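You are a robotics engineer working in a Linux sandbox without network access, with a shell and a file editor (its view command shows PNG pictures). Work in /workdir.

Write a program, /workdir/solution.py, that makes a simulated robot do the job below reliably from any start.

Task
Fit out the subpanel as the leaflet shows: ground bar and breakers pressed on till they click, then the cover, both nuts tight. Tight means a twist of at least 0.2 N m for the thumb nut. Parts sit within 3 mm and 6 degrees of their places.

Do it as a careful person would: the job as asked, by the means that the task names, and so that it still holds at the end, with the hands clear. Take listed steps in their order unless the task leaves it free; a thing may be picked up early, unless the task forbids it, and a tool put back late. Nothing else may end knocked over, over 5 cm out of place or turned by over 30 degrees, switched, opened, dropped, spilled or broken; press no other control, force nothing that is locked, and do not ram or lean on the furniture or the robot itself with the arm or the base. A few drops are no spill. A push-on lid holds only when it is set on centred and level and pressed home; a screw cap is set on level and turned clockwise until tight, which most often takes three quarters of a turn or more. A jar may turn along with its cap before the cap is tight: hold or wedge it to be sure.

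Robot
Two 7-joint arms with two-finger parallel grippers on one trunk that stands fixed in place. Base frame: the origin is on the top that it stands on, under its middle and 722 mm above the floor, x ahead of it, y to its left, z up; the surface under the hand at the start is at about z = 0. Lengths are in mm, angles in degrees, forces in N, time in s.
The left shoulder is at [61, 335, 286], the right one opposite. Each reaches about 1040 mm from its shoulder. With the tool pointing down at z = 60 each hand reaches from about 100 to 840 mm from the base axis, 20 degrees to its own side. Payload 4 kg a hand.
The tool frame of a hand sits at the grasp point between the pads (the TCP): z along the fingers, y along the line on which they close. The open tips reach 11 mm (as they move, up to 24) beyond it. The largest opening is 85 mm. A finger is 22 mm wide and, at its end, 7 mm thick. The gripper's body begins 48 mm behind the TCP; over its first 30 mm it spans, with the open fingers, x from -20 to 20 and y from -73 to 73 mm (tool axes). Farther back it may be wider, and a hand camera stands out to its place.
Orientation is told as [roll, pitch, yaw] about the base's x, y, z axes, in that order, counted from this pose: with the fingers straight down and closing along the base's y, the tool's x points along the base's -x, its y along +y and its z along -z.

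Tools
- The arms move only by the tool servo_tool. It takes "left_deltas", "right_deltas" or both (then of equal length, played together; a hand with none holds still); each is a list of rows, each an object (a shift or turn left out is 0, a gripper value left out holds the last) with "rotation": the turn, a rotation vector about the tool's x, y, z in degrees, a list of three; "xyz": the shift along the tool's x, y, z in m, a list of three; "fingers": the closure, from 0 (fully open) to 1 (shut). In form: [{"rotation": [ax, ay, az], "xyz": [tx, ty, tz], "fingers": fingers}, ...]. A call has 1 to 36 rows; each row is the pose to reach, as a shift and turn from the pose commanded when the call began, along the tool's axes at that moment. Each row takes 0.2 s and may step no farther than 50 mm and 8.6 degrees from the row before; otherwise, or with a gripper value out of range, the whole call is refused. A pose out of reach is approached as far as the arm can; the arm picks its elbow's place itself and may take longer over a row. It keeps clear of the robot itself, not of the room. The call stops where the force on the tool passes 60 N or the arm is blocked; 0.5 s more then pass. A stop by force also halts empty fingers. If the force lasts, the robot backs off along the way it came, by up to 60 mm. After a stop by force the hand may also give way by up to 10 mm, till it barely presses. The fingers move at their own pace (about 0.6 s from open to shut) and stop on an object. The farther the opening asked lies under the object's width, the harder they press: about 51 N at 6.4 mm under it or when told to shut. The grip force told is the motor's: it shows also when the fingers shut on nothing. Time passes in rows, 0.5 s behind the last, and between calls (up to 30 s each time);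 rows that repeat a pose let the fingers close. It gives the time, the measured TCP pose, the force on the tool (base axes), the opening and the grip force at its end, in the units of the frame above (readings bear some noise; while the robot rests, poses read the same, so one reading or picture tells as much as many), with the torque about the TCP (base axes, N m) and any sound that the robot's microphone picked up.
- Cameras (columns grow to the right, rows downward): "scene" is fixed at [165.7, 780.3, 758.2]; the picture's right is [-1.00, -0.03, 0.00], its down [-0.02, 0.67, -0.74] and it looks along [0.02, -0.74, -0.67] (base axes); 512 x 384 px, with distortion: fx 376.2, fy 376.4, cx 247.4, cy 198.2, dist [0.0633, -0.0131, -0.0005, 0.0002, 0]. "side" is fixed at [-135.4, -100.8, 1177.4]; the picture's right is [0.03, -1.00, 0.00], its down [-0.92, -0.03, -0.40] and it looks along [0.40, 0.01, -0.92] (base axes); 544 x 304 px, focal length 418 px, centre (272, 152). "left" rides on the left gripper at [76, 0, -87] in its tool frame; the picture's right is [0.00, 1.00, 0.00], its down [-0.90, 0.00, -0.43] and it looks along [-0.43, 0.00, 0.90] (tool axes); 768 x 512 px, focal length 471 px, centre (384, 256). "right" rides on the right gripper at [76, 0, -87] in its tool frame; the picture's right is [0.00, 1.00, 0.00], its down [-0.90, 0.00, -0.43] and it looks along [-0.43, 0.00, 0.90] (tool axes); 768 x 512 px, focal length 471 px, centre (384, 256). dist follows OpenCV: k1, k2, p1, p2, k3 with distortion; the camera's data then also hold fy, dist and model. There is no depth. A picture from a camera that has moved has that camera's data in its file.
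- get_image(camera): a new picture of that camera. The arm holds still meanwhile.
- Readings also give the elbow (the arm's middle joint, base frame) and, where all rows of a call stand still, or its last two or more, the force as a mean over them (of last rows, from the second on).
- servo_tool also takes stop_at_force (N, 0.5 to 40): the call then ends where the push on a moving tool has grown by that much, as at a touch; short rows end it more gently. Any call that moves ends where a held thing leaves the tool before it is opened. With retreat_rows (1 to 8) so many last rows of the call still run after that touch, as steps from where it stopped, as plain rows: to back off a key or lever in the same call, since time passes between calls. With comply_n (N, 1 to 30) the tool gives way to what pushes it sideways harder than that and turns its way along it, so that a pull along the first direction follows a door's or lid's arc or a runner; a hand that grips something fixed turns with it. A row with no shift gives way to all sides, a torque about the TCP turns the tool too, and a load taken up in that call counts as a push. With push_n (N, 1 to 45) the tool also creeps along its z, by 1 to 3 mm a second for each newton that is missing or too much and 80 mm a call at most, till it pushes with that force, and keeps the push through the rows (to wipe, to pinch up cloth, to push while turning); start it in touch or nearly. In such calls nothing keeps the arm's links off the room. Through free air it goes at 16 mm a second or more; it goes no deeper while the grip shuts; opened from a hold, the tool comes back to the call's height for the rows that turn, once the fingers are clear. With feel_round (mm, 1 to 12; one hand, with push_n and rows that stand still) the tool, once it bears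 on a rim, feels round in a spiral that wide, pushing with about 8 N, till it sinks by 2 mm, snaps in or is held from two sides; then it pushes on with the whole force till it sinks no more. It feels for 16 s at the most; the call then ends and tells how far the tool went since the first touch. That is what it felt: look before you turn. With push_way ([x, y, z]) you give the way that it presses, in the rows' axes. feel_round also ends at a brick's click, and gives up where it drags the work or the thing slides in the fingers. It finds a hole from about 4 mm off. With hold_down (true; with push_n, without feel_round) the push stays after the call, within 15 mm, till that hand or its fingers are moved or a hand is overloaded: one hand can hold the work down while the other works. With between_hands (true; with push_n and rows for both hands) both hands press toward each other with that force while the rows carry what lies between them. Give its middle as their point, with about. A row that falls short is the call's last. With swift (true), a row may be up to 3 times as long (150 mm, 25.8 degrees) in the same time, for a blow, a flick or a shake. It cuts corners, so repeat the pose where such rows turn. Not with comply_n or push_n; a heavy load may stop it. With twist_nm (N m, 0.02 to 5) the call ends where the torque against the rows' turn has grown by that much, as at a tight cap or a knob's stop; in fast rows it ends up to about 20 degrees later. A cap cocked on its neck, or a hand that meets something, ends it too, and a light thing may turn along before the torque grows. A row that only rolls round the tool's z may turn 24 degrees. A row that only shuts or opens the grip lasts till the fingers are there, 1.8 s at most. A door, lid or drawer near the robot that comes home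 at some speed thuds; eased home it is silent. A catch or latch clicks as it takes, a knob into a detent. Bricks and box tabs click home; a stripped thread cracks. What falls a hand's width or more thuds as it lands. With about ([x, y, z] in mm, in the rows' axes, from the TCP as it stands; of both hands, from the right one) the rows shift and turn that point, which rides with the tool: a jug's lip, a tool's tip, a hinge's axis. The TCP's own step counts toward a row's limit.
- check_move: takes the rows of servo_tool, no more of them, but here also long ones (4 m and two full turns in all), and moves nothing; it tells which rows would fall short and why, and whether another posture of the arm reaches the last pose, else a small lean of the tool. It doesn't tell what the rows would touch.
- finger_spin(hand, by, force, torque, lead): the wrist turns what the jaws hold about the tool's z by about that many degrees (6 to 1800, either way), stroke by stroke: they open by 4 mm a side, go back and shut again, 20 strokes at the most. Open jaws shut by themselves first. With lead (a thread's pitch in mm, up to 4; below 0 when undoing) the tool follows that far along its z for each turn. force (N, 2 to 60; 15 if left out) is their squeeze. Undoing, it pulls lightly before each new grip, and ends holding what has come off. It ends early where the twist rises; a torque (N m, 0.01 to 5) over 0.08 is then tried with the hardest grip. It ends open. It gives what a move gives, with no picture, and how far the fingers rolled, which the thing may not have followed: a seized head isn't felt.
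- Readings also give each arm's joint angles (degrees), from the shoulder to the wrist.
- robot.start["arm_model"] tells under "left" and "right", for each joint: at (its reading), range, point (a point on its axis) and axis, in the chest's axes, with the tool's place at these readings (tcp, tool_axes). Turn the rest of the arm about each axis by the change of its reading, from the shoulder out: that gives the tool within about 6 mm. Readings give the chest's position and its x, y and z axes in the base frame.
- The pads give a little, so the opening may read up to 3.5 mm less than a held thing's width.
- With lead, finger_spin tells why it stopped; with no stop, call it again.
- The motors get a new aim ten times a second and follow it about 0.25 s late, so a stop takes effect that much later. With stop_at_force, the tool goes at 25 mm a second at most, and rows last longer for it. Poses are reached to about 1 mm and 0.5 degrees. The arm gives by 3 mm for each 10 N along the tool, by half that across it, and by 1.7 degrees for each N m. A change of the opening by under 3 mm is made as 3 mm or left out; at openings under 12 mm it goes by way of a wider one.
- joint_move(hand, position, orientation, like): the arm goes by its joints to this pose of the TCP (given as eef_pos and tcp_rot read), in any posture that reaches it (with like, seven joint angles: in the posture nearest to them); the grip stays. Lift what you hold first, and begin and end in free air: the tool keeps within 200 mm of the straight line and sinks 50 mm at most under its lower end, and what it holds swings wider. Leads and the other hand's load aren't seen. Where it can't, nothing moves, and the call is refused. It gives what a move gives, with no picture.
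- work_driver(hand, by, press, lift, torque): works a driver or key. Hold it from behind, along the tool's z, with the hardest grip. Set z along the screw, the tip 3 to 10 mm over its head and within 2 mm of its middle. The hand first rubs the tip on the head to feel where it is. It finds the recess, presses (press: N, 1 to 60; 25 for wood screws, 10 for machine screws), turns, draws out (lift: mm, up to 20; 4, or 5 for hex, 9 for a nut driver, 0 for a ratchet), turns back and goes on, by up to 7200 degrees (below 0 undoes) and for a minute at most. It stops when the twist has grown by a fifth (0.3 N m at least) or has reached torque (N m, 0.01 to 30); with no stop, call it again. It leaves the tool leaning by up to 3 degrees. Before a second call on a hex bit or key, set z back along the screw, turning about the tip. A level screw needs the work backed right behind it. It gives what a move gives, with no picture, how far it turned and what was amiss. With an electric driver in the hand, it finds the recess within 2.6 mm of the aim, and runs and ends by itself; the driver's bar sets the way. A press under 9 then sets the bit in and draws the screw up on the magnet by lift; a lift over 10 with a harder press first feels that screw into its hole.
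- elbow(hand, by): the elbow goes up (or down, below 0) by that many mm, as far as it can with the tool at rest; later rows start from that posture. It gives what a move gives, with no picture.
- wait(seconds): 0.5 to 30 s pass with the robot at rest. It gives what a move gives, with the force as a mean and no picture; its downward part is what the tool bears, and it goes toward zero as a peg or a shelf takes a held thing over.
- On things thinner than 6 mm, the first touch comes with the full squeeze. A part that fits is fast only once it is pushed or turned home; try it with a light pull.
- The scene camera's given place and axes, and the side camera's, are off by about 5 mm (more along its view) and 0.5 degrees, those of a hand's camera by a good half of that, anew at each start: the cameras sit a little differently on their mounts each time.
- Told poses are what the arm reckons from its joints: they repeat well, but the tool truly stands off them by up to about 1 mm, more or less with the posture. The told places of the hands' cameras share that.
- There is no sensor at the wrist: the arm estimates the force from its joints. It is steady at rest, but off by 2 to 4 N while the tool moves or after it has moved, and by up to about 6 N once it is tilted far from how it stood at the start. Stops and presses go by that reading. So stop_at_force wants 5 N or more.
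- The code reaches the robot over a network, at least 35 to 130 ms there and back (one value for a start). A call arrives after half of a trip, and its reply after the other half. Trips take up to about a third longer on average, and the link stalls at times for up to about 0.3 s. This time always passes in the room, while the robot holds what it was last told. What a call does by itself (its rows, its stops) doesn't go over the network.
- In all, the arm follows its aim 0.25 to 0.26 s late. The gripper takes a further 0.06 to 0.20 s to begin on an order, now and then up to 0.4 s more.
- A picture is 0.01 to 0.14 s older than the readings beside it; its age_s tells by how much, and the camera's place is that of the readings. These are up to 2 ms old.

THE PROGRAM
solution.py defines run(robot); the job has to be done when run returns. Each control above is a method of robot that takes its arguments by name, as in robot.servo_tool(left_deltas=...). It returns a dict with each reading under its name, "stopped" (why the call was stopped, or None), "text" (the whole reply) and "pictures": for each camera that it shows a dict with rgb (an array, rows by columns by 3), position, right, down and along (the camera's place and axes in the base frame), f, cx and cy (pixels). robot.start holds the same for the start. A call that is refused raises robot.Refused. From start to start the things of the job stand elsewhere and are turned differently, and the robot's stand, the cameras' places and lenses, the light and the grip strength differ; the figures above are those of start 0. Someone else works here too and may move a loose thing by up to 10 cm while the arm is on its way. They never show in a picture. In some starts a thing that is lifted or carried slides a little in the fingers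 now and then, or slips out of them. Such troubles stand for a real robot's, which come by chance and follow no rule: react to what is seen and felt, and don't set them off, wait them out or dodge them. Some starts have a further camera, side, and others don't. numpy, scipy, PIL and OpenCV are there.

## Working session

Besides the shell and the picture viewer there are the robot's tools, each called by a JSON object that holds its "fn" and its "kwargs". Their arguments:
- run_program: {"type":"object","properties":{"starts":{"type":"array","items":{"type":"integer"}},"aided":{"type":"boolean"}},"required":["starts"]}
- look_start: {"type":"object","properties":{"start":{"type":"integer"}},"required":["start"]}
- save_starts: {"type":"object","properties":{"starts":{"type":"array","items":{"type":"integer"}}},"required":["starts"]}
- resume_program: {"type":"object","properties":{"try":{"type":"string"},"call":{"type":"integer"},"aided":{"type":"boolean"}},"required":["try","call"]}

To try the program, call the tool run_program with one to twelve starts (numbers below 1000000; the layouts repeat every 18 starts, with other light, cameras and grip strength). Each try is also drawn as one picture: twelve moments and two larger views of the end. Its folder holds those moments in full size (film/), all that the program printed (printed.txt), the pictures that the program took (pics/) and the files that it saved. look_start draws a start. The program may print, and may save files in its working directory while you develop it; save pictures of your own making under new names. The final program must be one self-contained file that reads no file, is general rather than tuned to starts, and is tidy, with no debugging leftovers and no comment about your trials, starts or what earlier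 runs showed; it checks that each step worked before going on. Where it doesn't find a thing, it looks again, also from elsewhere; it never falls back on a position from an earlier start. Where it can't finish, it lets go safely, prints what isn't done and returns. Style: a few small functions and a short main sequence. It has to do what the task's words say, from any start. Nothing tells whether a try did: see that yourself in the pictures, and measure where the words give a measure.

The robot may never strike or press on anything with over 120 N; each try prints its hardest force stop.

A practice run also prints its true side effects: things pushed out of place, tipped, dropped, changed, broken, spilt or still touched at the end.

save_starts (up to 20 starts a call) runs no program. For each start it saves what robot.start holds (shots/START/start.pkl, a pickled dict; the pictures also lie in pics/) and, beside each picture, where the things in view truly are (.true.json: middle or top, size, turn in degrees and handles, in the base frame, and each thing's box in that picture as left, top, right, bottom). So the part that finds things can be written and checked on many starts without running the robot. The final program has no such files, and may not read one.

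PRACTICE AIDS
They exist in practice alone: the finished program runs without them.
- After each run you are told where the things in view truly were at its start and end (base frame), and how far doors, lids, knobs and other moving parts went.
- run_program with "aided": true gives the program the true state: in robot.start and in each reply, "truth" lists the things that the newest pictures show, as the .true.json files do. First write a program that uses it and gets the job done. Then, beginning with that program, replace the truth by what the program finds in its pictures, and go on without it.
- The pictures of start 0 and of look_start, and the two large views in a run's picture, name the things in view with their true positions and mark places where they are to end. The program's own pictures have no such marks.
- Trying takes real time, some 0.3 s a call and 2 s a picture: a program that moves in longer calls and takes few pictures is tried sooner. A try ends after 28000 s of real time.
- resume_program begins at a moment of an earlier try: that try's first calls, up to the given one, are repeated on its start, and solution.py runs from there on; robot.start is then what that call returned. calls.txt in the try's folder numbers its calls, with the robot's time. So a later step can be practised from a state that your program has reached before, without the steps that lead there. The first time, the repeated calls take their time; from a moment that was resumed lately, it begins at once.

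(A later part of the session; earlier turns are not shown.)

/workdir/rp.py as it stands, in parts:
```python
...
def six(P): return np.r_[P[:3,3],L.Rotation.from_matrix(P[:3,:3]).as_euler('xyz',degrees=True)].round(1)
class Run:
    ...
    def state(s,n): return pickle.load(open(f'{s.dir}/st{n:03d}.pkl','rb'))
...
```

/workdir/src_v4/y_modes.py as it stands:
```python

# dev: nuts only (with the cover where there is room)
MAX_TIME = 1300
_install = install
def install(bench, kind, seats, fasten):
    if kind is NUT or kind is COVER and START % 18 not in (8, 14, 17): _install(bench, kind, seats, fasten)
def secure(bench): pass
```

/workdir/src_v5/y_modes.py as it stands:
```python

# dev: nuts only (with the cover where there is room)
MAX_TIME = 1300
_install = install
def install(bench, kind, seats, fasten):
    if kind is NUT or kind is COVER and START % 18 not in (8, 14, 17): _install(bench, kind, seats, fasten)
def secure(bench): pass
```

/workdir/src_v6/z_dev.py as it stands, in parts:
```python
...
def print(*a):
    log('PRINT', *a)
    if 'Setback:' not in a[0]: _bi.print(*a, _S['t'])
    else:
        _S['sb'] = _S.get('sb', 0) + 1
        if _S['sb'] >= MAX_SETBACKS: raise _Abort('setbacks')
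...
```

```bash
cd /workdir; cat src/a_geo* src/b_parts* src/c_arm*
```

```text
"""Fits out the subpanel: ground bar, breakers, cover and thumb nuts, in the leaflet's order.

The hand cameras find the parts by matching their shapes. A part that lies the wrong way up or
out of the fitting hand's reach is first set down anew. Lengths are in mm, angles in degrees.
"""
import re
from collections import Counter
from contextlib import suppress
from copy import copy
from functools import cache
from itertools import combinations, islice, product

import cv2
import numpy as np
from scipy.optimize import least_squares
from scipy.spatial.transform import Rotation

X, Y, Z = np.eye(3)
inv = np.linalg.inv


class Setback(Exception):
    """A step did not work; the text says why."""


class Refusal(Setback):
    """The robot would not make a move."""


class Impasse(Setback):
    """There is no move to make."""


# ---------------------------------------------------------------- geometry

def norm(v):
    return np.linalg.norm(v, axis=-1)


def unit(v):
    return v / norm(v)[..., None]


def turn(axis, degrees):
    """Rotation matrices about a unit axis, for one angle or an array of them."""
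    angle = np.radians(np.asarray(degrees, float))[..., None, None]
    x, y, z = axis
    cross = np.array([[0, -z, y], [z, 0, -x], [-y, x, 0]], float)
    return np.eye(3) + np.sin(angle) * cross + (1 - np.cos(angle)) * (cross @ cross)


def frame(rotation, position=(0, 0, 0)):
    matrix = np.eye(4)
    matrix[:3, :3], matrix[:3, 3] = rotation, position
    return matrix


def pose(x=0, y=0, z=0, yaw=0, pitch=0, roll=0):
    return frame(turn(Z, yaw) @ turn(Y, pitch) @ turn(X, roll), (x, y, z))


def squared(axes):
    """The rotation matrix nearest to these columns."""
    u, _, vt = np.linalg.svd(np.array(axes, float))
    return u @ vt


def screw(step):
    """The frame of a shift and a rotation vector, given as six numbers."""
    return frame(Rotation.from_rotvec(step[3:], degrees=True).as_matrix(), step[:3])


def step_between(start, end):
    """The shift and rotation vector that lead from one frame to another, in the first's axes."""
    move = inv(start) @ end
    return np.r_[move[:3, 3], Rotation.from_matrix(move[:3, :3]).as_rotvec(degrees=True)]


def swung(place, centre, degrees, lead=0):
    """A frame turned clockwise about the upright through a point, as a nut with this lead goes."""
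    return pose(*centre[:2], -lead * degrees / 360, -degrees) @ pose(*-centre[:2]) @ place


def at(place, points):
    return np.asarray(points, float) @ place[:3, :3].T + place[:3, 3]


def prism(polygon, heights, colour, place=np.eye(4)):
    """A convex solid: its lower and upper ring of corners, and its colour."""
    rings = [[(x, y, z) for x, y in polygon] for z in heights]
    return at(place, rings), colour


def block(x, y, z, colour='grey', place=np.eye(4)):
    """A cuboid; each extent is a pair of limits or a half width."""
    (x0, x1), (y0, y1), z = (sorted(e) if np.ndim(e) else (-e, e) for e in (x, y, z))
    return prism([(x0, y0), (x1, y0), (x1, y1), (x0, y1)], z, colour, place)


def peg(x, y, radius, z, colour='grey', place=np.eye(4), sides=8):
    angles = np.arange(sides) * 2 * np.pi / sides
    return prism(np.c_[x + radius * np.cos(angles), y + radius * np.sin(angles)], z, colour, place)


def rod(start, end, radius):
    along = unit(np.subtract(end, start, dtype=float))
    across = unit(np.cross(along, np.eye(3)[np.abs(along).argmin()]))
    place = frame(np.c_[across, np.cross(along, across), along], start)
    return peg(0, 0, radius, (0, norm(np.subtract(end, start))), place=place)


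def placed(solids, place):
    return [(at(place, rings), colour) for rings, colour in solids]


class Body:
    """A union of convex solids that tells distances and where rays meet it."""

    def __init__(self, solids):
        self.solids = solids
        normals, offsets = [], []
        for (low, high), _ in solids:
            up = unit(high[0] - low[0])
            faces = np.vstack([unit(np.cross(np.roll(low, -1, 0) - low, up)), up, -up])
            normals.append(faces)
            offsets.append((faces * np.vstack([low, high[0], low[0]])).sum(1))
        self.first = np.cumsum([0] + [len(faces) for faces in normals[:-1]])
        self.normals, self.offsets = np.vstack(normals), np.concatenate(offsets)

    def distance(self, points):
        """A lower bound of each point's distance; below zero inside."""
        outside = self.normals @ points.reshape(-1, 3).T - self.offsets[:, None]
        nearest = np.min([part.max(0) for part in np.split(outside, self.first[1:])], 0)
        return nearest.reshape(points.shape[:-1])

    def cast(self, origin, rays):
        """For each ray the depth at which it meets the body (or inf), and the solid it meets."""
        slope = rays @ self.normals.T + 1e-9
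        depth = (self.offsets - self.normals @ origin) / slope
        enter = np.maximum.reduceat(np.where(slope < 0, depth, -np.inf), self.first, 1)
        leave = np.minimum.reduceat(np.where(slope > 0, depth, np.inf), self.first, 1)
        enter = np.where((enter < leave) & (enter > 0), enter, np.inf)
        return enter.min(1), enter.argmin(1)


def edge_points(rings):
    """Points spread along a solid's edges, and the edges' directions there."""
    low, high = rings
    starts, ends = np.vstack([low, high, low]), np.vstack([np.roll(low, -1, 0), np.roll(high, -1, 0), high])
    lengths = norm(ends - starts)
    counts = np.where(lengths > 1.2, np.ceil(lengths / (1 + lengths ** .5 / 2.5)), 0).astype(int)
    points = [np.linspace(start, end, count + 2)[1:-1] for start, end, count in zip(starts, ends, counts)]
    return np.vstack(points), np.repeat(unit(ends - starts), counts, 0)


def skin_points(solids, spacing):
    """Points on the faces of cuboids, their corners included."""
    points = []
    for (low, high), _ in solids:
        edges = np.array([low[1], low[3], high[0]]) - low[0]
        grid = np.array(list(product(*(np.linspace(0, 1, int(n / spacing) + 2) for n in norm(edges)))))
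        points.append(low[0] + grid[(grid % 1 == 0).any(1)] @ edges)
    return np.vstack(points)


# ---------------------------------------------------------------- the things of the job

PITCH = 25.4
SLOT_COLOURS = {0: 'green', 2: 'red', 3: 'red', 5: 'red', 4: 'blue', 6: 'blue', 7: 'blue'}
STUD_X, THREAD = 129.2, 1


def breaker(colour):
    half, toggle = (24.9, 19.5) if colour == 'green' else (12.2, 6.7)
    return [block(half, 36, (0, 48), 'dark'), block(half, 21, (48, 62), 'dark'),
            block(toggle, (-11.5, -.5), (62, 74), colour),
            block(half - 1.3, (4.9, 19.3), (62, 62.2), colour)]


def slot_span(slot):
    return (slot - 4) * PITCH, (slot - (2 if SLOT_COLOURS[slot] == 'green' else 3)) * PITCH


def cover():
    plate = [block(145, y, (0, 2)) for y in ((-3.5, 85), (-85, -48.8))]
    plate += [block((side * 102.5, side * 145), 85, (0, 2)) for side in (-1, 1)]
    squares = [block(np.add(slot_span(slot), (1, -1)), (27.4, 45.5), (2, 2.06), colour)
               for slot, colour in SLOT_COLOURS.items()]
    holes = [peg(side * STUD_X, 0, 4, (2, 2.03), 'hole') for side in (-1, 1)]
    return plate + squares + holes + [block(102, (25.6, 78), (2, 2.03), 'paper'),
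                                      block(29.6, (6, 17.6), (2, 23.6), 'dark')]


def box():
    solids = [block(142.5, 82.5, (0, 2.5)), block(107.8, (-68.3, 16.3), (2.5, 15), 'black')]
    solids += [block(107.8, y, (15, 24.2), 'black') for y in ((-68.8, -64), (11.9, 16.7))]
    for side, (z, colour) in product((-1, 1), (((0, 65.6), 'grey'), ((65.6, 65.7), 'rim'))):
        solids += [block(145, (side * 82.5, side * 85), z, colour),
                   block((side * 142.5, side * 145), 85, z, colour)]
    for side in (-1, 1):
        solids += [block((side * 119.3, side * 142.5), 14, (64, 66), 'rim'),
                   peg(side * STUD_X, 0, 3, (66, 82), 'rim')]
    return solids


def box_hull():
    """What the fingers have to keep off inside the box; the walls are thickened outward."""
    solids = [block(145, 85, (0, 2.5)), block(108, (-69, 17), (0, 24)), block(92, (-17, -3), (0, 29.5))]
    for side in (-1, 1):
        solids += [block(154, (side * 82.5, side * 94), (0, 66)), block((side * 142.5, side * 154), 94, (0, 66)),
                   block((side * 119, side * 145), 14, (0, 66)), block(3, 3, (66, 82), place=pose(side * STUD_X))]
    return solids


CLOSED_BOX = [block(145, 85, (0, 66))] + [block(3, 3, (66, 82), place=pose(side * STUD_X)) for side in (-1, 1)]


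def bar():
    solids = [block(60.4, 8, (0, 12), 'green'), block(60.4, 6, (12, 32), 'steel')]
    for x in np.linspace(-50.3, 50.3, 8):
        solids += [block(*arms, (32.6, 32.8), 'hole', pose(x)) for arms in ((2.4, .42), (.42, 2.4))]
        solids.append(peg(x, 19.9, 2.3, (-6.05, 6.05), 'hole', pose(roll=90)))
    return solids


def nut():
    return [peg(0, 0, 13.35, (6, 18), 'dark', sides=16), peg(0, 0, 8.4, (0, 6), 'brass', sides=12),
            peg(0, 0, 3.4, (18, 18.03), 'hole', sides=12), peg(0, 0, 2.9, (-.03, 0), 'hole')]


LEAFLET_BOARD = pose(y=-96, z=6, roll=60)
LEAFLET = [block(225, (-12, 305), (-110, 6), 'paper', LEAFLET_BOARD)]

# ---------------------------------------------------------------- the robot's body

FULL_OPEN = 85
DOWN = pose(pitch=180)                      # the tool at roll, pitch and yaw 0
CAMERA = frame(np.c_[Y, (-.9027, 0, -.4303), (-.4303, 0, .9027)], (76, 0, -87))
REST_POSTURE = np.array([0, -25, 0, 75, 0, 110, 0.])
JOINT_MARGINS = np.array([8, 5, 8, 2, 8, 4, 8])
LEAST_BENDS = np.array([-180, -180, -180, 20, -180, 12, -180])      # elbow and wrist never stretch
MAST = [peg(0, 0, 54, (0, 80)), block((-108, 78), 34, (70, 128)),
        rod((0, 0, 100), (-260, 0, 1200), 26)]
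PALM = [block(20, 73, (-93, -48)), block(38, 38, (-170, -78)), block((-56, -32), 16, (-122, -80)),
        block((62, 102), 15, (-116, -81)), block((30, 84), 46, (-162, -116))]


def tip_reach(width):
    """How far the fingertips reach beyond the TCP at this opening."""
    return np.sqrt(57.5 ** 2 - (width / 2 - 5.7) ** 2) - 33


def fingers(width):
    tip = tip_reach(width)
    pieces = [(11, 7, 38, 0), (11, 14, 38, 8), (14, 24, 44, 36), (16, 32, tip + 50, 43)]
    return [block(half, (side * width / 2, side * (width / 2 + thick)), (tip - back, tip - front))
            for half, thick, back, front in pieces for side in (-1, 1)]


def zyz_angles(rotation, flip):
    first = np.arctan2(rotation[:, 1, 2] * flip, rotation[:, 0, 2] * flip)
    second = np.arccos(np.clip(rotation[:, 2, 2], -1, 1)) * flip
    third = np.arctan2(rotation[:, 2, 1] * flip, -rotation[:, 2, 0] * flip)
    return np.degrees(np.c_[first, second, third])


def in_pieces(stops, longest=55):
    """The same way by the joints, cut into pieces short enough to be taken straight."""
    return stops[:1] + [angles for start, end in zip(stops, stops[1:])
                        for angles in np.linspace(start, end, int(np.abs(end - start).max() / longest) + 2)[1:]]


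class Arm:
    """Kinematics of one arm, from the model that the robot tells."""

    def __init__(self, model, chest):
        points = np.array(model['point'] + [model['tcp']], float) + chest
        axes = unit(np.array(model['axis'], float))
        tool = squared(np.transpose(model['tool_axes']))
        for j, reading in enumerate(model['at']):
            undo = turn(axes[j], -reading)
            points[j + 1:] = (points[j + 1:] - points[j]) @ undo.T + points[j]
            axes[j + 1:] = axes[j + 1:] @ undo.T
            tool = undo @ tool
        self.points, self.axes, self.tool = points, axes, tool
        low, high = np.transpose(model['range'])
        self.low, self.high = np.maximum(low + JOINT_MARGINS, LEAST_BENDS), high - JOINT_MARGINS
        self.shoulder = np.r_[points[0, :2], points[1, 2]]
        self.foot = rod(self.shoulder * [1, 1, 0], self.shoulder, 56)
        self.upper, self.fore, self.hand = np.diff(points[[1, 3, 5, 7], 2])

    def forward(self, angles):
        """Joint points with the TCP last, tool rotations and joint axes, for rows of angles."""
        rotation = np.tile(np.eye(3), (len(angles), 1, 1))
        points, axes = [np.tile(self.points[0], (len(angles), 1))], []
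        for j in range(7):
            axes.append(rotation @ self.axes[j])
            rotation = rotation @ turn(self.axes[j], angles[:, j])
            points.append(points[-1] + rotation @ (self.points[j + 1] - self.points[j]))
        return np.stack(points, 1), rotation @ self.tool, np.stack(axes, 1)

    def tool_pose(self, angles):
        points, rotation, _ = self.forward(angles[None])
        return frame(rotation[0], points[0, 7])

    def follow(self, angles, target):
        """Moves rows of angles to the target by small steps; also tells which get there well."""
        for _ in range(5):
            points, rotation, axes = self.forward(angles)
            twist = target[:3, :3] @ rotation.swapaxes(1, 2)
            twist = (twist - twist.swapaxes(1, 2))[:, [2, 0, 1], [1, 2, 0]] / 2
            error = np.c_[target[:3, 3] - points[:, 7], 300 * twist]
            rates = np.concatenate([np.cross(axes, points[:, 7:] - points[:, :7]), 300 * axes], 2)
            gain = np.linalg.solve(rates.swapaxes(1, 2) @ rates + 100 * np.eye(6), error[..., None])
            angles = angles + np.degrees(rates @ gain)[..., 0]
        return angles, (norm(error) < 1) & (self.leeway(angles) > 0)

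    def leeway(self, angles):
        """Degrees left before a joint comes to the end of its useful range."""
        return np.minimum(angles - self.low, self.high - angles).min(1)

    def postures(self, target):
        """Joint angles that reach the target, with the elbow swung out by various amounts."""
        line = target[:3, 3] - self.hand * target[:3, 2] - self.shoulder
        span, line = norm(line), unit(line)
        bend = (span ** 2 - self.upper ** 2 - self.fore ** 2) / (2 * self.upper * self.fore)
        if not -.83 < bend < .95:
            return np.zeros((0, 7))
        bend = np.degrees(np.arccos(bend))
        ahead = (span ** 2 + self.upper ** 2 - self.fore ** 2) / (2 * span)
        up = turn(line, [.1, 20, -20, 45, -45]) @ unit(Z - line * line[2])
        z = unit(ahead * line + np.sqrt(self.upper ** 2 - ahead ** 2) * up)
        y = unit(np.cross(up, line))
        shoulder = np.stack([np.cross(y, z), y, z], 2)
        wrist = (shoulder @ turn(Y, bend)).swapaxes(1, 2) @ target[:3, :3] @ self.tool.T
        angles = np.vstack([np.c_[zyz_angles(shoulder, f), [bend] * len(up), zyz_angles(wrist, g)]
                            for f, g in product((1, -1), repeat=2)])
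        angles *= np.sign(self.axes[:, 1] + self.axes[:, 2])
        usable = (np.abs(angles[:, [0, 2]]) < [150, 110]).all(1) & (angles[:, 5] > 0)
        angles, good = self.follow(angles[usable], target)
        return angles[good]

    def links(self, angles):
        """The arm as solids, without its hand."""
        points = self.forward(angles[None])[0][0]
        foot, elbow, wrist, tcp = self.shoulder * [1, 1, 0], points[3], points[5], points[7]
        joints = [(foot, self.shoulder), (self.shoulder, elbow), (elbow, wrist)]
        return [rod(a, b + 50 * unit(b - a), 62) for a, b in joints] + [
            rod(wrist + 50 * unit(wrist - tcp), (wrist + tcp) / 2, 54)]


class Space:
    """Tells how freely an arm moves among obstacles, with its fingers and what they hold."""

    def __init__(self, arm, obstacles, width, load=(), margin=25):
        self.arm, self.margin, self.obstacles = arm, margin, Body(obstacles + [arm.foot])
        self.others = Body(obstacles)
        near, far = skin_points(fingers(width), 14), skin_points(PALM + list(load), 28)
        self.skin = np.vstack([near, far])
        self.padding = np.r_[[2.] * len(near), [8.] * len(far)]

    def hand_room(self, tools):
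        """The hand's clearance at each of these tool poses."""
        skins = np.array([at(tool, self.skin) for tool in tools])
        return np.minimum(self.obstacles.distance(skins) - self.padding, skins[..., 2] - self.padding).min(1)

    def arm_room(self, angles):
        """The links' clearance, from the obstacles and from the hand, at each row of angles."""
        points, rotation, _ = self.arm.forward(angles)
        shoulder, elbow, wrist, tcp = (points[:, [j]] for j in (1, 3, 5, 7))
        share = np.linspace(0, 1, 9)[:, None]
        upper = shoulder + share[2:] * (elbow - shoulder)
        lower = np.concatenate([elbow + share * (wrist - elbow), wrist + share[:4] * (tcp - wrist)], 1)
        skin = tcp + self.skin[::7] @ rotation.swapaxes(1, 2)
        return np.min([self.others.distance(upper).min(1) - 65,
                       np.minimum(self.obstacles.distance(lower), lower[..., 2]).min(1) - 55,
                       norm(skin[:, None] - upper[:, :, None]).min((1, 2)) - 75], 0)

    def room(self, angles):
        points, rotations, _ = self.arm.forward(angles)
        tools = [frame(rotation, tcp) for rotation, tcp in zip(rotations, points[:, 7])]
        return np.minimum(self.hand_room(tools), self.arm_room(angles))

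    def passable(self, start, end):
        """Whether the joints can run straight from posture to posture, with less room only near the ends."""
        angles = np.linspace(start, end, int(np.abs(end - start).max() / 2.5) + 3)
        first, last = (room - 1 + np.abs(angles - stop).max(1)
                       for room, stop in zip(self.room(angles[[0, -1]]), (start, end)))
        needed = np.minimum(np.minimum(first, last), self.margin)
        return all((self.room(angles[rows]) >= needed[rows]).all()
                   for rows in (slice(len(angles) // 2 % 7, None, 7), slice(None)))

    def way_out(self, stop):
        """A way from this posture to a roomier one nearby, or just itself if it has room or there is none."""
        tool, shifts = self.arm.tool_pose(stop), product((0, 45, -45), (0, 45, -45), (0, 35))
        nearby = [self.arm.follow(stop[None], pose(*shift) @ tool) for shift in list(shifts)[1:]]
        nearby = np.vstack([stop] + [angles[reached] for angles, reached in nearby])
        for i in np.argsort(-self.room(nearby).clip(None, 38), kind='stable'):
            if i == 0 or self.passable(stop, nearby[i]):
                return [stop] + [nearby[i]] * bool(i)

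    def route(self, start, end, detour=0):
        """Stops that lead clear of everything from one posture to another, or None."""
        if not detour and self.passable(start, end):
            return [start, end]
        out, back = self.way_out(start), self.way_out(end)
        if not detour and self.passable(out[-1], back[-1]):
            return out + back[::-1]
        dice = np.random.default_rng(detour)
        trees = [out], [back]
        for attempt in range(400):
            grown, other, spread = trees[attempt % 2], trees[1 - attempt % 2], min(attempt / 120, 1)
            path = grown[dice.integers(len(grown)) * (dice.random() < .7 * spread)]
            joints = np.where(dice.random(7) < spread, dice.random(7) < .5, [0, 1, 1, 1, 0, 0, 0])
            share = dice.uniform(.5, 1) * min(1, .08 + 2 * spread + .2 * detour)
            stop = path[-1] + (REST_POSTURE - path[-1]) * joints * share + dice.normal(0, 15 * spread, 7)
            stop = stop.clip(self.arm.low, self.arm.high)
            if self.room(stop[None])[0] > self.margin and self.passable(path[-1], stop):
                grown.append(path + [stop])
                for rest in sorted(other, key=lambda rest: np.abs(rest[-1] - stop).max())[:2]:
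                    if self.passable(stop, rest[-1]):
                        stops = (grown[-1] + rest[::-1])[::-1 if attempt % 2 else 1]
                        return stops if detour else self.tightened(stops)
        return None

    def reroute(self, stops, i, choice):
        """Puts the first of these postures that leaves a free way in place of a stop."""
        for stop in choice:
            if (self.room(stop[None])[0] > self.margin and self.passable(stops[i - 1], stop)
                    and self.passable(stop, stops[i + 1])):
                stops[i] = stop
                return

    def tightened(self, stops):
        """The same way, each stop drawn toward the middle between its neighbours as far as there is room."""
        for i in [*range(1, len(stops) - 1)] * 2:
            pull = (stops[i - 1] + stops[i + 1]) / 2 - stops[i]
            self.reroute(stops, i, [stops[i] + share * pull for share in (1, .6, .3)])
        return stops

    def flattened(self, stops):
        """The same way, with the tool kept low and near the straight line between its ends."""
        stops = in_pieces(stops, 45)
        line = np.linspace(*(self.arm.tool_pose(stop)[:3, 3] for stop in (stops[0], stops[-1])), len(stops))
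        for i in [*range(1, len(stops) - 1)] * 2:
            tool = self.arm.tool_pose(stops[i])
            pulls = ((line[i] + lift * Z - tool[:3, 3]) * share for share, lift in product((1, .5), (0, 25, 60)))
            ends = (self.arm.follow(stops[i][None], pose(*pull) @ tool) for pull in pulls if pull[2] < 5)
            self.reroute(stops, i, (angles[0] for angles, reached in ends if reached[0]))
        return stops
```

```bash
cd /workdir; cat src/d_vision*; cat t22.py rp.py src/y_modes.py
```

```text
# ---------------------------------------------------------------- seeing

# Log brightness against the bench nearby, log red/green and log green/blue.
SHADES = {'wood': (0, .16, .29), 'dark': (-.8, .02, .05), 'grey': (0, .01, .05),
          'red': (-.4, .85, .14), 'green': (-.35, -.57, .48), 'blue': (-.25, -.35, -.41),
          'paper': (.35, .06, .12), 'steel': (.3, .01, .05), 'hole': (-1.4, .05, .08),
          'black': (-1.1, .02, .05), 'rim': (.25, .01, .05), 'brass': (-.25, .24, .84)}
WOOD, BLACK, DARK, GREY, RED, GREEN, BLUE = range(7)
# How well a pixel with each label suits a surface of each colour.
SUITS = {'wood': (1, .3, .3, .4, .4, .4, .4), 'dark': (0, 1, 1, .4, .3, .3, .3),
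         'black': (0, 1, .6, .2, .6, .6, .6), 'grey': (0, .2, .8, 1, 0, 0, 0),
         'paper': (0, .5, .6, 1, .3, .3, .3), 'steel': (.8, .5, .7, 1, 0, 0, 0),
         'red': (0, 0, 0, .3, 1, 0, 0), 'green': (0, 0, 0, .3, 0, 1, 0), 'blue': (0, 0, 0, .3, 0, 0, 1),
         'brass': (1, .3, .4, .2, .6, 1, 0)}
CELL = 8


def shades_of(rgb):
    """The picture in the terms of SHADES, levelled on the wood in it."""
    log = np.log(cv2.GaussianBlur(rgb.astype(np.float32), (0, 0), .7) + 12)
    shades = np.dstack([log.mean(2), -np.diff(log)])
    coarse = cv2.resize(shades, None, fx=1 / CELL, fy=1 / CELL, interpolation=cv2.INTER_AREA)
    wood = (norm(coarse[..., 1:] - SHADES['wood'][1:]) < .11) & (coarse[..., 0] > 4.2)
    typical = np.median(coarse[wood], 0) if wood.mean() > .03 else np.add(SHADES['wood'], (4.85, 0, 0))
    excess, share = (cv2.GaussianBlur(layer.astype(np.float32), (0, 0), 7)
                     for layer in (wood * (coarse[..., 0] - typical[0]), wood))
    shades[..., 0] -= cv2.resize(excess / (share + .03), rgb.shape[1::-1])
    return (shades - typical + SHADES['wood']).astype(np.float32)


def labels_of(shades):
    bright, redness, warmth = cv2.split(shades)
    woody = redness + warmth > .29
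    return np.select([redness - .5 * warmth > .38, warmth - 1.5 * redness > .6, redness + warmth < -.3,
                      bright < -.85, bright < np.where(woody, -.7, -.4), woody],
                     [RED, GREEN, BLUE, BLACK, DARK, WOOD], GREY).astype(np.uint8)


def tones_of(shades):
    """Shades on a linear scale, on which a blurred edge stays in its place."""
    tones = shades * np.float32(2)
    tones[..., 0] = 1
    return tones * np.exp(shades[..., :1])


class Model(Body):
    """A body with what it takes to match it in pictures."""

    def __init__(self, solids):
        super().__init__(solids)
        self.colours = np.array([colour for _, colour in solids] + ['wood'])
        self.tones = tones_of(np.array([SHADES[colour] for colour in self.colours]))
        self.corners = np.vstack([rings.reshape(-1, 3) for rings, _ in solids])
        self.low, self.high = self.corners.min(0), self.corners.max(0)
        self.middle = (self.low + self.high) / 2
        edges = []
        for rings, _ in solids:
            points, directions = edge_points(rings)
            radius = min(2, .14 * np.ptp(rings, (0, 1)).min()) * (len(rings[0]) == 4)
            edges.append((points, directions, radius * np.sign(points - rings.mean((0, 1))) * (directions == 0)))
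        self.points, self.directions, self.bevels = map(np.vstack, zip(*edges))

    def contour(self, eye):
        """The edge points as they are seen from the eye, drawn in where the edges are rounded."""
        normals = unit(np.cross(self.directions, self.points - eye) + 1e-9)
        height = (normals * self.bevels).sum(1)
        inset = np.sign(height) * np.maximum(np.abs(height) - np.abs(self.bevels).max(1), 0)
        return self.points - inset[:, None] * normals

    def seen(self, view, place, pixels):
        """The depth and the solid at these pixels; the solid is -1 beside the model."""
        camera = inv(place) @ view.place
        depth, solid = self.cast(camera[:3, 3], view.rays(pixels) @ camera[:3, :3].T)
        return depth, np.where(np.isfinite(depth), solid, -1)


class View:
    """A picture of a hand camera, and how deep it is clear of the solids in the way."""

    def __init__(self, picture, hand, in_the_way):
        self.hand = hand
        self.told = frame(squared(np.c_[picture['right'], picture['down'], picture['along']]),
                          picture['position'])
        self.focal, self.centre = picture['f'], np.array([picture['cx'], picture['cy']]) - .5
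        shades = shades_of(picture['rgb'])
        self.tones, self.labels = tones_of(shades), labels_of(shades)
        self.size = np.array(self.labels.shape[::-1])
        self.clear = np.full(self.size[::-1] // CELL, 1e4, np.float32)
        self.clear = self.behind(in_the_way).clear

    @property
    def place(self):
        return self.told @ self.hand.mount

    def rays(self, pixels):
        return np.c_[(pixels - self.centre) / self.focal, np.ones(len(pixels))]

    def project(self, points, mount=np.eye(4)):
        local = at(inv(self.place @ mount), points)
        return local[:, :2] / np.maximum(local[:, 2:], 1) * self.focal + self.centre, local[:, 2]

    def at_height(self, pixels, height):
        rays, origin = self.rays(pixels) @ self.place[:3, :3].T, self.place[:3, 3]
        return origin + rays * (height - origin[2]) / np.minimum(rays[:, 2:], -1e-3)

    def behind(self, solids):
        """The same view with more solids in the way."""
        if not solids:
            return self
        cells = np.indices(self.clear.shape)[::-1].reshape(2, -1).T
        rays = self.rays((cells + .5) * CELL) @ self.place[:3, :3].T
        depth = Body(solids).cast(self.place[:3, 3], rays)[0].reshape(self.clear.shape)
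        view = copy(self)
        view.clear = np.minimum(self.clear, cv2.erode(depth.astype(np.float32), np.ones((3, 3))))
        return view

    def shows(self, pixels, depth):
        column, row = np.moveaxis(np.clip(pixels, 0, self.size - 1).astype(int) // CELL, -1, 0)
        inside = ((pixels > 3) & (pixels < self.size - 4)).all(-1)
        return inside & (depth > 20) & (self.clear[row, column] > depth - 12)

    def sample(self, layer, pixels):
        column, row = np.moveaxis(np.clip(pixels + .5, 0, self.size - 1).astype(int), -1, 0)
        return layer[row, column]

    def label_at(self, pixels):
        return self.sample(self.labels, pixels)

    def blobs(self, labels, least, most):
        """Middles of the patches with these labels whose area on the bench lies between the limits."""
        mask = cv2.morphologyEx(np.isin(self.labels, labels).astype(np.uint8), cv2.MORPH_CLOSE, np.ones((7, 7)))
        mask = cv2.morphologyEx(mask, cv2.MORPH_OPEN, np.ones((3, 3)))
        _, _, stats, middles = cv2.connectedComponentsWithStats(mask)
        depth = self.project(self.at_height(middles[1:], 10))[1]
        area = stats[1:, cv2.CC_STAT_AREA] * (depth / self.focal) ** 2
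        return middles[1:][(area > least) & (area < most) & (depth < 1100) & self.shows(middles[1:], depth - 50)]


def overlap(view, model, place, play=0):
    """How well the model's colours suit the picture, and the place, shifted by up to `play` cells."""
    corners, depth = view.project(at(place, model.corners))
    low, high = corners.min(0), corners.max(0)
    cell = np.sqrt(np.prod(high - low)) / 22
    if depth.min() < 30 or not 0.5 < cell < 60:
        return 0, place
    grid = np.stack(np.meshgrid(*map(np.arange, low - 1.5 * cell, high + 2 * cell, [cell] * 2)), 2)
    hit, solid = model.seen(view, place, grid.reshape(-1, 2))
    near = cv2.dilate((solid >= 0).reshape(grid.shape[:2]).astype(np.uint8), np.ones((4, 4))).ravel() > 0
    shifts = np.array(list(product(range(-play, play + 1), repeat=2))) * cell
    pixels = grid.reshape(-1, 2)[near] + shifts[:, None]
    shown = view.shows(pixels, np.minimum(hit[near], depth.mean()))
    labels, colours = view.label_at(pixels), model.colours[solid[near]]
    scores = []
    for colour in set(colours) & set(SUITS):
        chosen = colours == colour
        suited = np.array(SUITS[colour])[labels[:, chosen]]
        scores.append(np.where(shown[:, chosen], suited, .6).mean(1))
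    scores = np.mean(scores, 0)
    middle = at(place, [model.middle])
    shift = view.at_height(view.project(middle)[0] + shifts[scores.argmax()], middle[0, 2]) - middle
    return scores.max(), pose(*shift[0]) @ place


def bare(view, model, place):
    """Whether the picture shows the bench where the model's solid colours should be."""
    corners = view.project(at(place, model.corners))[0]
    pixels = np.array(list(product(*np.linspace(corners.min(0), corners.max(0), 30).T)))
    depth, solid = model.seen(view, place, pixels)
    inside = (solid >= 0) & (model.colours[solid] != 'steel')
    wood = view.shows(pixels, depth) & (view.label_at(pixels) == WOOD)
    return wood[inside].sum() > .45 * inside.sum()


def outline(view, model, place):
    """Edge points that cleanly part two colours here: point, pixel, normal, contrast, share in sight."""
    pixels, depth = view.project(at(place, model.points))
    along = view.project(at(place, model.points + model.directions))[0] - pixels
    normals = unit(along[:, ::-1] * [-1, 1] + 1e-9)
    index = np.flatnonzero((model.seen(view, place, pixels)[0] > depth - 1)
                           & (norm(along) * depth > .3 * view.focal))
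    solids = np.array([model.seen(view, place, (pixels + side * normals)[index])[1] for side in (-.4, .4, -1.6, 1.6)])
    tones = model.tones[solids]
    contrast, wider = tones[1] - tones[0], tones[3] - tones[2]
    clean = norm(wider - contrast) < .5 * norm(contrast)
    contrast[np.isin(model.colours[solids[:2]], ('steel', 'wood')).all(0)] = 0      # a mirror: any contrast
    chosen = clean & view.shows(pixels[index], depth[index])
    points = model.contour(at(inv(place), view.place[:3, 3]))[index[chosen]]
    share = chosen.sum() / max(clean.sum(), 1)
    return points, view.project(at(place, points))[0], normals[index[chosen]], contrast[chosen], share


def find_edges(view, model, place, reach):
    """Follows the outline's normals to the picture's edges: model points, pixels, normals, count sought."""
    points, pixels, normals, contrast, _ = outline(view, model, place)
    if not len(points):
        return points, pixels, normals, 0
    offsets = np.arange(-reach - 2, reach + 2.1, .5)
    lines = (pixels[:, None] + offsets[:, None] * normals[:, None]).astype(np.float32)
    profile = cv2.remap(view.tones, lines, None, cv2.INTER_LINEAR, borderMode=cv2.BORDER_REPLICATE)
    rise, offsets = profile[:, 4:] - profile[:, :-4], offsets[3:-3]
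    rise = np.where(contrast.any(1)[:, None], (rise * unit(contrast + 1e-9)[:, None]).sum(2), norm(rise))
    before, here, after = rise[:, :-2], rise[:, 1:-1], rise[:, 2:]
    peaks = here * (here >= np.maximum(before, after))
    best = np.arange(len(points)), (peaks * np.exp(-.5 * (offsets / reach) ** 2)).argmax(1)
    found = offsets[best[1]] + .25 * ((before - after) / np.minimum(before - 2 * here + after, -1e-6))[best]
    good = peaks[best] > .03 + .08 * norm(contrast)
    return points[good], (pixels + found[:, None] * normals)[good], normals[good], len(points)


def fit(views, model, place, spread, pivot=None, reaches=(6, 4, 2), mount_spread=0):
    """Moves the model onto the pictures' edges; `spread` is the doubt in each of the pivot's six ways.

    Returns its place, the share of its outline that was met and a correction of the camera's mount.
    """
    pivot = pose(*at(place, model.middle)) if pivot is None else pivot
    scale = np.r_[spread, np.broadcast_to(mount_spread, 6)].astype(float)
    free = np.flatnonzero(scale)

    def frames(values):
        step = np.zeros(12)
        step[free] = values * scale[free]
        return pivot @ screw(step[:6]) @ inv(pivot) @ place, screw(step[6:])

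    def misses(values):
        moved, mount = frames(values)
        return np.concatenate([((view.project(at(moved, points), mount)[0] - pixels) * normals).sum(1)
                               for view, (points, pixels, normals, _) in zip(views, edges)])

    def costs(values, soft):
        scaled = misses(values) / soft
        return np.r_[soft * np.sign(scaled) * np.sqrt(np.log1p(scaled ** 2)), values]

    values = np.zeros(len(free))
    for reach in reaches:
        moved, mount = frames(values)
        edges = [find_edges(view, model, view.place @ inv(view.place @ mount) @ moved, reach) for view in views]
        values = least_squares(costs, values, args=[reach / 3], max_nfev=8).x
    near = .9 + .4 * views[0].focal / norm(views[0].place[:3, 3] - pivot[:3, 3])
    met = (np.abs(misses(values)) < near).sum() / (sum(edge[3] for edge in edges) + 10)
    return frames(values)[0], met, frames(values)[1]


# ---------------------------------------------------------------- seeing a thing that lies askew, on any background

EYES = Rotation.random(150, 0).apply(Z)


@cache
def aspects(model):
    """As seen from each of the EYES: edge points, their directions, face points and how labels suit these."""
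    dice, found = np.random.default_rng(0), []
    for eye in model.middle + 400 * EYES:
        edges = dice.choice(np.flatnonzero(model.cast(eye, model.points - eye)[0] > .998), 90)
        rays = dice.uniform(model.low, model.high, (1500, 3)) - eye
        depth, solid = model.cast(eye, rays)
        colours = np.where(np.isfinite(depth), model.colours[solid], '')
        counts = Counter(colours)
        odds = np.array([counts[colour] ** -.5 * (colour in SUITS) for colour in colours])
        faces = dice.choice(len(rays), 60, p=odds / odds.sum())
        found.append((model.points[edges], model.directions[edges], eye + (rays * depth[:, None])[faces],
                      [SUITS[colour] for colour in colours[faces]]))
    return list(map(np.array, zip(*found)))


def grain(view, blur):
    """The strength and the doubled direction of the edges round each pixel, as a complex number."""
    light = view.tones[..., :1]
    shades = cv2.GaussianBlur(np.dstack([np.log(light), view.tones[..., 1:] / light / 4]), (0, 0), .8)
    down, right = np.gradient(shades, axis=(0, 1))
    squares = (right + 1j * down) ** 2
    field = squares.sum(2) / (np.abs(squares).sum(2) + .03 ** 2)
    return cv2.GaussianBlur(np.dstack([field.real, field.imag]), (0, 0), blur) @ [1, 1j] * np.hypot(1, blur / 1.6)


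def likeness(view, model, places, blur):
    """For each place, how well the picture has edges on the model's edges and its colours on its faces."""
    def pixels(points):
        local = points @ cameras[:, :3, :3].swapaxes(1, 2) + cameras[:, None, :3, 3]
        return local[..., :2] / local[..., 2:] * view.focal + view.centre

    cameras, field = inv(view.place) @ places, grain(view, blur)
    nearest = ((inv(cameras)[:, :3, 3] - model.middle) @ EYES.T).argmax(1)
    edges, directions, faces, suits = (part[nearest] for part in aspects(model))
    along = unit(pixels(edges + directions) - pixels(edges) + 1e-9) @ [1, 1j]
    support = -(view.sample(field, pixels(edges)) * along.conj() ** 2).real
    suited = np.take_along_axis(suits, view.label_at(pixels(faces))[..., None], 2)
    clutter = np.abs(view.sample(field, pixels(faces)))
    return (support.clip(None, .7).mean(1) / .7 - clutter.mean(1) / 2) * suited.mean((1, 2))


def crossings(views, labels, areas):
    """Points at which the rays to patches with these labels meet, in any two views."""
    rays = [(view.place[:3, 3], view.place[:3, :3] @ ray)
            for view in views for ray in view.rays(view.blobs(labels, *areas))]
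    for (first, way), (second, other) in combinations(rays, 2):
        if norm(second - first) > 50:
            lengths = np.linalg.lstsq(np.c_[way, -other], second - first, None)[0]
            ends = np.array([first + lengths[0] * way, second + lengths[1] * other])
            if norm(ends[0] - ends[1]) < 10 and -20 < ends[0, 2] < 140:
                yield ends.mean(0)
import warnings; warnings.simplefilter('ignore')
from t8 import *
b=bench_at(sys.argv[1],int(sys.argv[2])); word=sys.argv[3]
print('box',six(b.box),'top',b.top.round().tolist())
for t in b.loose:
    if not t.kind.name.startswith(word): continue
    P=L.Planner(b,t,[b.box@s for k,ss,_ in L.STEPS if k is t.kind for s in ss][:2]); print(t.kind.name,six(t.place),'stops',[len(s) for s in P.stops],{tuple(x.place[:2,3].round().tolist()) for x in P.stops[0]})
    for site in [L.site_of(b,t,8)]+P.seats[:1]:
        for h in b.hands:
            out=[]
            for g in site.grasps:
                sp=P.space(h,site.opening(g),site.inside); tools=site.tools(g); po=h.arm.postures(tools[0])
                ln=int(np.degrees(np.arccos(min(1,-(site.place@g.tool)[2,2])))+.5)
                out.append(f'w{g.width:.0f}l{ln}:p{len(po)}r{site.room(sp,g):.0f}'+(f'a{sp.arm_room(po).max():.0f}' if len(po) else '')+('*' if P.option(h,site,g)[0]<np.inf else ''))
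            print('  ',h.side,' '.join(o for o in out if 'p0' not in o))
"""Replay helper: state + view for picture n of a run."""
import pickle,glob,json,numpy as np,cv2,os,re
import lib as L
from data import draw,FakeRobot,PAL
np.set_printoptions(suppress=True,linewidth=200,precision=2)
K={k.name:k for k in [*L.BREAKERS.values(),L.BAR,L.NUT,L.COVER,L.BOX]}
def six(P): return np.r_[P[:3,3],L.Rotation.from_matrix(P[:3,:3]).as_euler('xyz',degrees=True)].round(1)
class Run:
    def __init__(s,name):
        s.dir=glob.glob(f'/workdir/runs/{name}')[0]; s.start=int(s.dir.split('start')[-1].split('_')[0])
        s.pics=[f for f in sorted(glob.glob(s.dir+'/pics/*.png'),key=lambda f:int(os.path.basename(f).split('_')[0])) if not os.path.basename(f).startswith('000')]
        s.robot=FakeRobot(s.start)
        s.bench=L.Bench(s.robot,[k for k,_,_ in L.STEPS])
    def state(s,n): return pickle.load(open(f'{s.dir}/st{n:03d}.pkl','rb'))
    def view(s,n):
        st=s.state(n); b=s.bench; b.hands[0].readings.update(st['readings'])
        h=[h for h in b.hands if h.side==st['side']][0]; h.mount=st['mount']; h.box=st['hbox']; b.box=st['box']; b.leaflet=st['leaflet']
        b.loose=[L.Thing(K[n_],p,sc) for n_,p,sc in st['loose']]; b.fitted=[L.Thing(K[n_],p) for n_,p in st['fixed'] if n_!='box']
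        h.held=st['held'] and L.Thing(K[st['held'][0]],st['held'][1])
        f=s.pics[n-1]; assert st['side'] in f,(f,st['side'])
        pic=dict(st['cam']) if 'cam' in st else json.load(open(f[:-3]+'json')); pic['rgb']=cv2.imread(f)[...,::-1].copy()
        v=L.View(pic,h,L.MAST+b.other(h).solids()+h.arm.links(h.angles)[:3]+L.placed(L.fingers(h.width),h.pose)); v.rgb=pic['rgb']; v.file=f
        return v
def with_room(r):
    _,_,r.bench.top,r.bench.walls,r.bench.rest,_=pickle.load(open(f'/workdir/sv/sv{r.start%18}.pkl','rb')); return r
def P6(x): return L.frame(L.Rotation.from_euler('xyz',x[3:],degrees=True).as_matrix(),x[:3])
def bench_at(name,n):
    r=Run(name); v=r.view(n); st=r.state(n); b=r.bench; b.top,b.walls,b.rest=st['top'],st['walls'],st['rest']; return b

# dev: set some parts down askew on the box, to practise finding and retaking them
_TODO = set([(0, 8), (1, 9), (3, 10), (5, 8), (7, 9), (2, 6)][START % 6]); _rng = np.random.default_rng(START)
MAX_SETBACKS, MAX_TIME = 24, 3400
_advance = advance
def advance(bench, kind, seats, fasten):
    def misplace(bench, hand, seat):
        if len(bench.fitted) not in _TODO: return fasten(bench, hand, seat)
        _TODO.remove(len(bench.fitted)); u = _rng.uniform
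        x = seat[:3, 3] + bench.box[:3, :3] @ ([-np.sign(at(inv(bench.box), seat[:3, 3])[0]) * u(15, 90), u(-60, 70), 0] if kind is NUT else [u(-30, 30), u(-25, 25) + 25 * (kind is not BAR and kind is not COVER), 0])
        tool = pose(*x[:2], hand.aim[2, 3] + 10) @ pose(yaw=u(-30, 30), pitch=u(-20, 20) * (kind is not COVER), roll=u(-20, 20) * (kind is not COVER)) @ frame(hand.aim[:3, :3])
        hand.slide(tool); hand.slide(pose(z=-110) @ hand.aim, stride=4, stop_at_force=7)
        bench.clues.append(hand.pose[:3, 3]); let_go(hand, ROOMY); log('MISPLACED', kind.name)
        raise Setback('misplaced for practice')
    return _advance(bench, kind, seats, misplace)
```

```bash
cd /workdir; cat t8.py | head -40; timeout 500 python t22.py 019_start1010 26 grou; python - <<'E'
from rp import *
r=Run('019_start1010'); print(r.pics[25]); st=r.state(26); print([(n,six(p)) for n,p,s in st['loose']])
E
```

```text
import os; os.environ['OMP_NUM_THREADS']=os.environ['OPENBLAS_NUM_THREADS']='1'
from rp import *
from data import FakeRobot
import sys,time
def rest(P): i=np.abs(P[2,:3]).argmax(); return '+-'[int(P[2,i]<0)]+'xyz'[i]
def bench(s):
    b=L.Bench(FakeRobot(s),[k for k,_,_ in L.STEPS]); b.box,b.leaflet,b.top,b.walls,b.rest,loose=pickle.load(open(f'sv/sv{s}.pkl','rb'))
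    b.loose=[L.Thing(K[n],P) for n,P in loose]
    for h in b.hands: h.readings[h.side+'_joint angles']=L.REST_POSTURE
    return b
if __name__=='__main__':
  for s in map(int,sys.argv[1:]):
    b=bench(s); t0=time.time(); out=[]; n=0
    for kind,seats,_ in L.STEPS:
        line=kind.name[:4]+':'
        for _ in range(6):
            t=time.time()
            try: P,(c,h,g,site,end)=L.choose(b,kind,seats)
            except L.Setback as e: line+=f' FAIL {e}'; break
            ln=lambda S:int(np.degrees(np.arccos(min(1,-(S.place@g.tool)[2,2])))+.5)
            line+=f' {"" if P.kind is kind else "OTHER"}{"" if site.spare==L.ROOMY else "CRAMP"}{h.side[0]}{g.width:.0f}{rest(site.place)}{ln(site)}/{ln(end)}'+(f'[{time.time()-t:.0f}s]' if time.time()-t>5 else ''); n+=1
            if end in P.seats: b.loose.remove(P.thing); b.fitted.append(L.Thing(kind,end.place)); break
            P.thing.place=end.place
        out.append(line)
    print(s,f'{time.time()-t0:.0f}s {n} moves',' | '.join(out),flush=True)
box [ 250.4 -129.4    1.2    0.     0.   -90.3] top [[756.0, 416.0], [750.0, 542.0], [-102.0, 542.0], [-108.0, -544.0], [-108.0, -802.0], [570.0, -802.0], [594.0, -790.0], [738.0, -706.0], [750.0, -694.0], [756.0, -622.0]]
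/workdir/runs/019_start1010/pics/151_right.png
[('thumb nut', array([116.2, 105.1,   0. ,   0. ,   0. ,   2.9])), ('cover', array([ 322.6, -475.9,   10.8,   -1.6,    2.1,  -74.7])), ('20 A breaker', array([387.1, -26.7,  12.2, -86.3, -90. ,   0. ])), ('thumb nut', array([453.6,  69.3,   0. ,   0. ,   0. ,  10.2])), ('40 A breaker', array([463.6, 209.5,  24.9, 157.5, -90. ,   0. ])), ('15 A breaker', array([417. , 191.8,  12.2,  38.3, -90. ,   0. ])), ('15 A breaker', array([ 58.4, 116.6,  12.2,  11.1, -90. ,   0. ])), ('15 A breaker', array([ 23.6, 253.8,  12.2,  84.1, -90. ,   0. ])), ('20 A breaker', array([ 262.4,  312.1,   12.2, -130.7,  -90. ,    0. ])), ('20 A breaker', array([409.4, 386.3,  12.2, 124.2, -90. ,   0. ]))]<sys>:0: UserWarning: Gimbal lock detected. Setting third angle to zero since it is not possible to uniquely determine all angles.
```

```bash
cd /workdir; grep -H -E "Setback|MISPLACED|Not done" runs/019_start*/log.txt | sed 's/runs.019_start//; s/.log.txt//; s/PRINT//' | cut -c1-130
```

```text
1008:   382 c163 MISPLACED ground bar
1008:   382 c163  Setback: misplaced for practice.
1008:   894 c410  Setback: no ground bar is to be seen.
1008:  1185 c531  Setback: the fingers missed the ground bar.
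1008:  1444 c637  Setback: the fingers missed the ground bar.
1008:  1690 c738  Setback: the fingers missed the ground bar.
1008:  1946 c840  Setback: the fingers missed the ground bar.
1008:  2230 c966  Setback: the fingers missed the ground bar.
1008:  2480 c1069  Setback: the fingers missed the ground bar.
1008:  2728 c1170  Setback: the fingers missed the ground bar.
1008:  2980 c1272  Setback: the fingers missed the ground bar.
1008:  3231 c1373  Setback: the fingers missed the ground bar.
1009:   381 c171  Setback: the fingers missed the 40 A breaker.
1009:   390 c177  Setback: the 40 A breaker does not lie as expected.
1009:   550 c247 MISPLACED 40 A breaker
1009:   550 c247  Setback: misplaced for practice.
1009:   892 c419  Setback: something is in the way on the bench.
1009:  1180 c556  Setback: the 15 A breaker slipped out.
1009:  1520 c728  Setback: the 15 A breaker slipped out.
1009:  1734 c849 MISPLACED thumb nut
1009:  1734 c849  Setback: misplaced for practice.
1009:  2086 c1001  Setback: no thumb nut can be reached.
1010:   215 c90  Setback: the fingers missed the ground bar.
1010:   244 c94  Setback: the ground bar does not lie as expected.
1010:   297 c111  Setback: the ground bar slipped out.
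1010:   306 c116  Setback: no ground bar can be reached.
1010:   311 c118  Setback: no ground bar can be reached.
1010:   319 c120  Setback: no ground bar can be reached.
1010:   319 c120  Not done: no ground bar can be reached; not fitted: ground bar, 40 A breaker, 20 A breaker, 20 A breaker, 20 A b
1011:  1022 c486 MISPLACED 15 A breaker
1011:  1022 c486  Setback: misplaced for practice.
1011:  1276 c617  Setback: the 15 A breaker slipped out.
1011:  1383 c679  Setback: the 15 A breaker slipped out.
1011:  1488 c739 MISPLACED cover
1011:  1488 c739  Setback: misplaced for practice.
1012:   636 c306  Setback: the 20 A breaker does not lie as expected.
1012:  1397 c708 MISPLACED 15 A breaker
1012:  1397 c708  Setback: misplaced for practice.
1012:  1631 c823 MISPLACED thumb nut
1012:  1631 c823  Setback: misplaced for practice.
1012:  2621 c1281  Setback: no thumb nut is to be seen.
1012:  3113 c1530  Setback: no thumb nut is to be seen.
1013:   273 c116  Setback: the ground bar slipped out.
1013:   314 c132  Setback: the ground bar slipped out.
1013:   599 c277 MISPLACED 20 A breaker
1013:   599 c277  Setback: misplaced for practice.
1013:   712 c320  Setback: the fingers missed the 20 A breaker.
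1013:   731 c327  Setback: the 20 A breaker does not lie as expected.
1013:  1393 c636 MISPLACED 15 A breaker
1013:  1393 c636  Setback: misplaced for practice.
1013:  1402 c643  Setback: no 15 A breaker can be reached.
1013:  1431 c651  Setback: no 15 A breaker can be reached.
1013:  1454 c657  Setback: no 15 A breaker can be reached.
1013:  1454 c657  Not done: no 15 A breaker can be reached; not fitted: 15 A breaker, 15 A breaker, cover, thumb nut, thumb nut
1014:   336 c150 MISPLACED ground bar
1014:   336 c150  Setback: misplaced for practice.
1014:   725 c303  Setback: the fingers missed the ground bar.
1014:  1216 c512  Setback: no ground bar is to be seen.
1014:  1726 c712  Setback: no ground bar is to be seen.
1014:  2137 c866  Setback: the fingers missed the ground bar.
1014:  2355 c947  Setback: the fingers missed the ground bar.
1014:  2426 c977  Setback: the fingers missed the ground bar.
1014:  2670 c1060  Setback: the fingers missed the ground bar.
1014:  2739 c1090  Setback: the fingers missed the ground bar.
1014:  2822 c1118  Setback: the fingers missed the ground bar.
1014:  2824 c1119  Not done: the fingers missed the ground bar; not fitted: ground bar, 40 A breaker, 20 A breaker, 20 A breaker, 
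1015:   472 c220 MISPLACED 40 A breaker
1015:   472 c220  Setback: misplaced for practice.
1015:   776 c386  Setback: the fingers missed the 20 A breaker.
1015:   789 c391  Setback: the 20 A breaker does not lie as expected.
1015:  1409 c708 MISPLACED thumb nut
1015:  1409 c708  Setback: misplaced for practice.
1015:  1487 c746  Setback: the thumb nut does not lie as expected.
1015:  1494 c749  Setback: the thumb nut does not lie as expected.
1016:   343 c143  Setback: the ground bar slipped out.
1016:  1075 c434  Setback: no ground bar is to be seen.
1016:  1858 c724  Setback: no ground bar is to be seen.
1016:  2625 c1016  Setback: no ground bar is to be seen.
1016:  2625 c1016  Not done: no ground bar is to be seen; not fitted: ground bar, 40 A breaker, 20 A breaker, 20 A breaker, 20 A b
1017:  1060 c504 MISPLACED 15 A breaker
1017:  1060 c504  Setback: misplaced for practice.
1017:  1502 c723 MISPLACED cover
1017:  1502 c723  Setback: misplaced for practice.
1017:  1845 c868  Setback: the thumb nut does not lie as expected.
1018:  1203 c613 MISPLACED 15 A breaker
1018:  1203 c613  Setback: misplaced for practice.
1018:  1487 c747 MISPLACED thumb nut
1018:  1487 c747  Setback: misplaced for practice.
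1018:  2535 c1259  Setback: no thumb nut is to be seen.
1018:  3164 c1559  Setback: no thumb nut is to be seen.
1019:   566 c284 MISPLACED 20 A breaker
1019:   566 c284  Setback: misplaced for practice.
1019:   583 c293  Setback: no 20 A breaker can be reached.
1019:   609 c302  Setback: no 20 A breaker can be reached.
1019:   633 c310  Setback: no 20 A breaker can be reached.
1019:   655 c318  Setback: no 20 A breaker can be reached.
1019:   655 c318  Not done: no 20 A breaker can be reached; not fitted: 20 A breaker, 20 A breaker, 20 A breaker, 15 A breaker, 15
```

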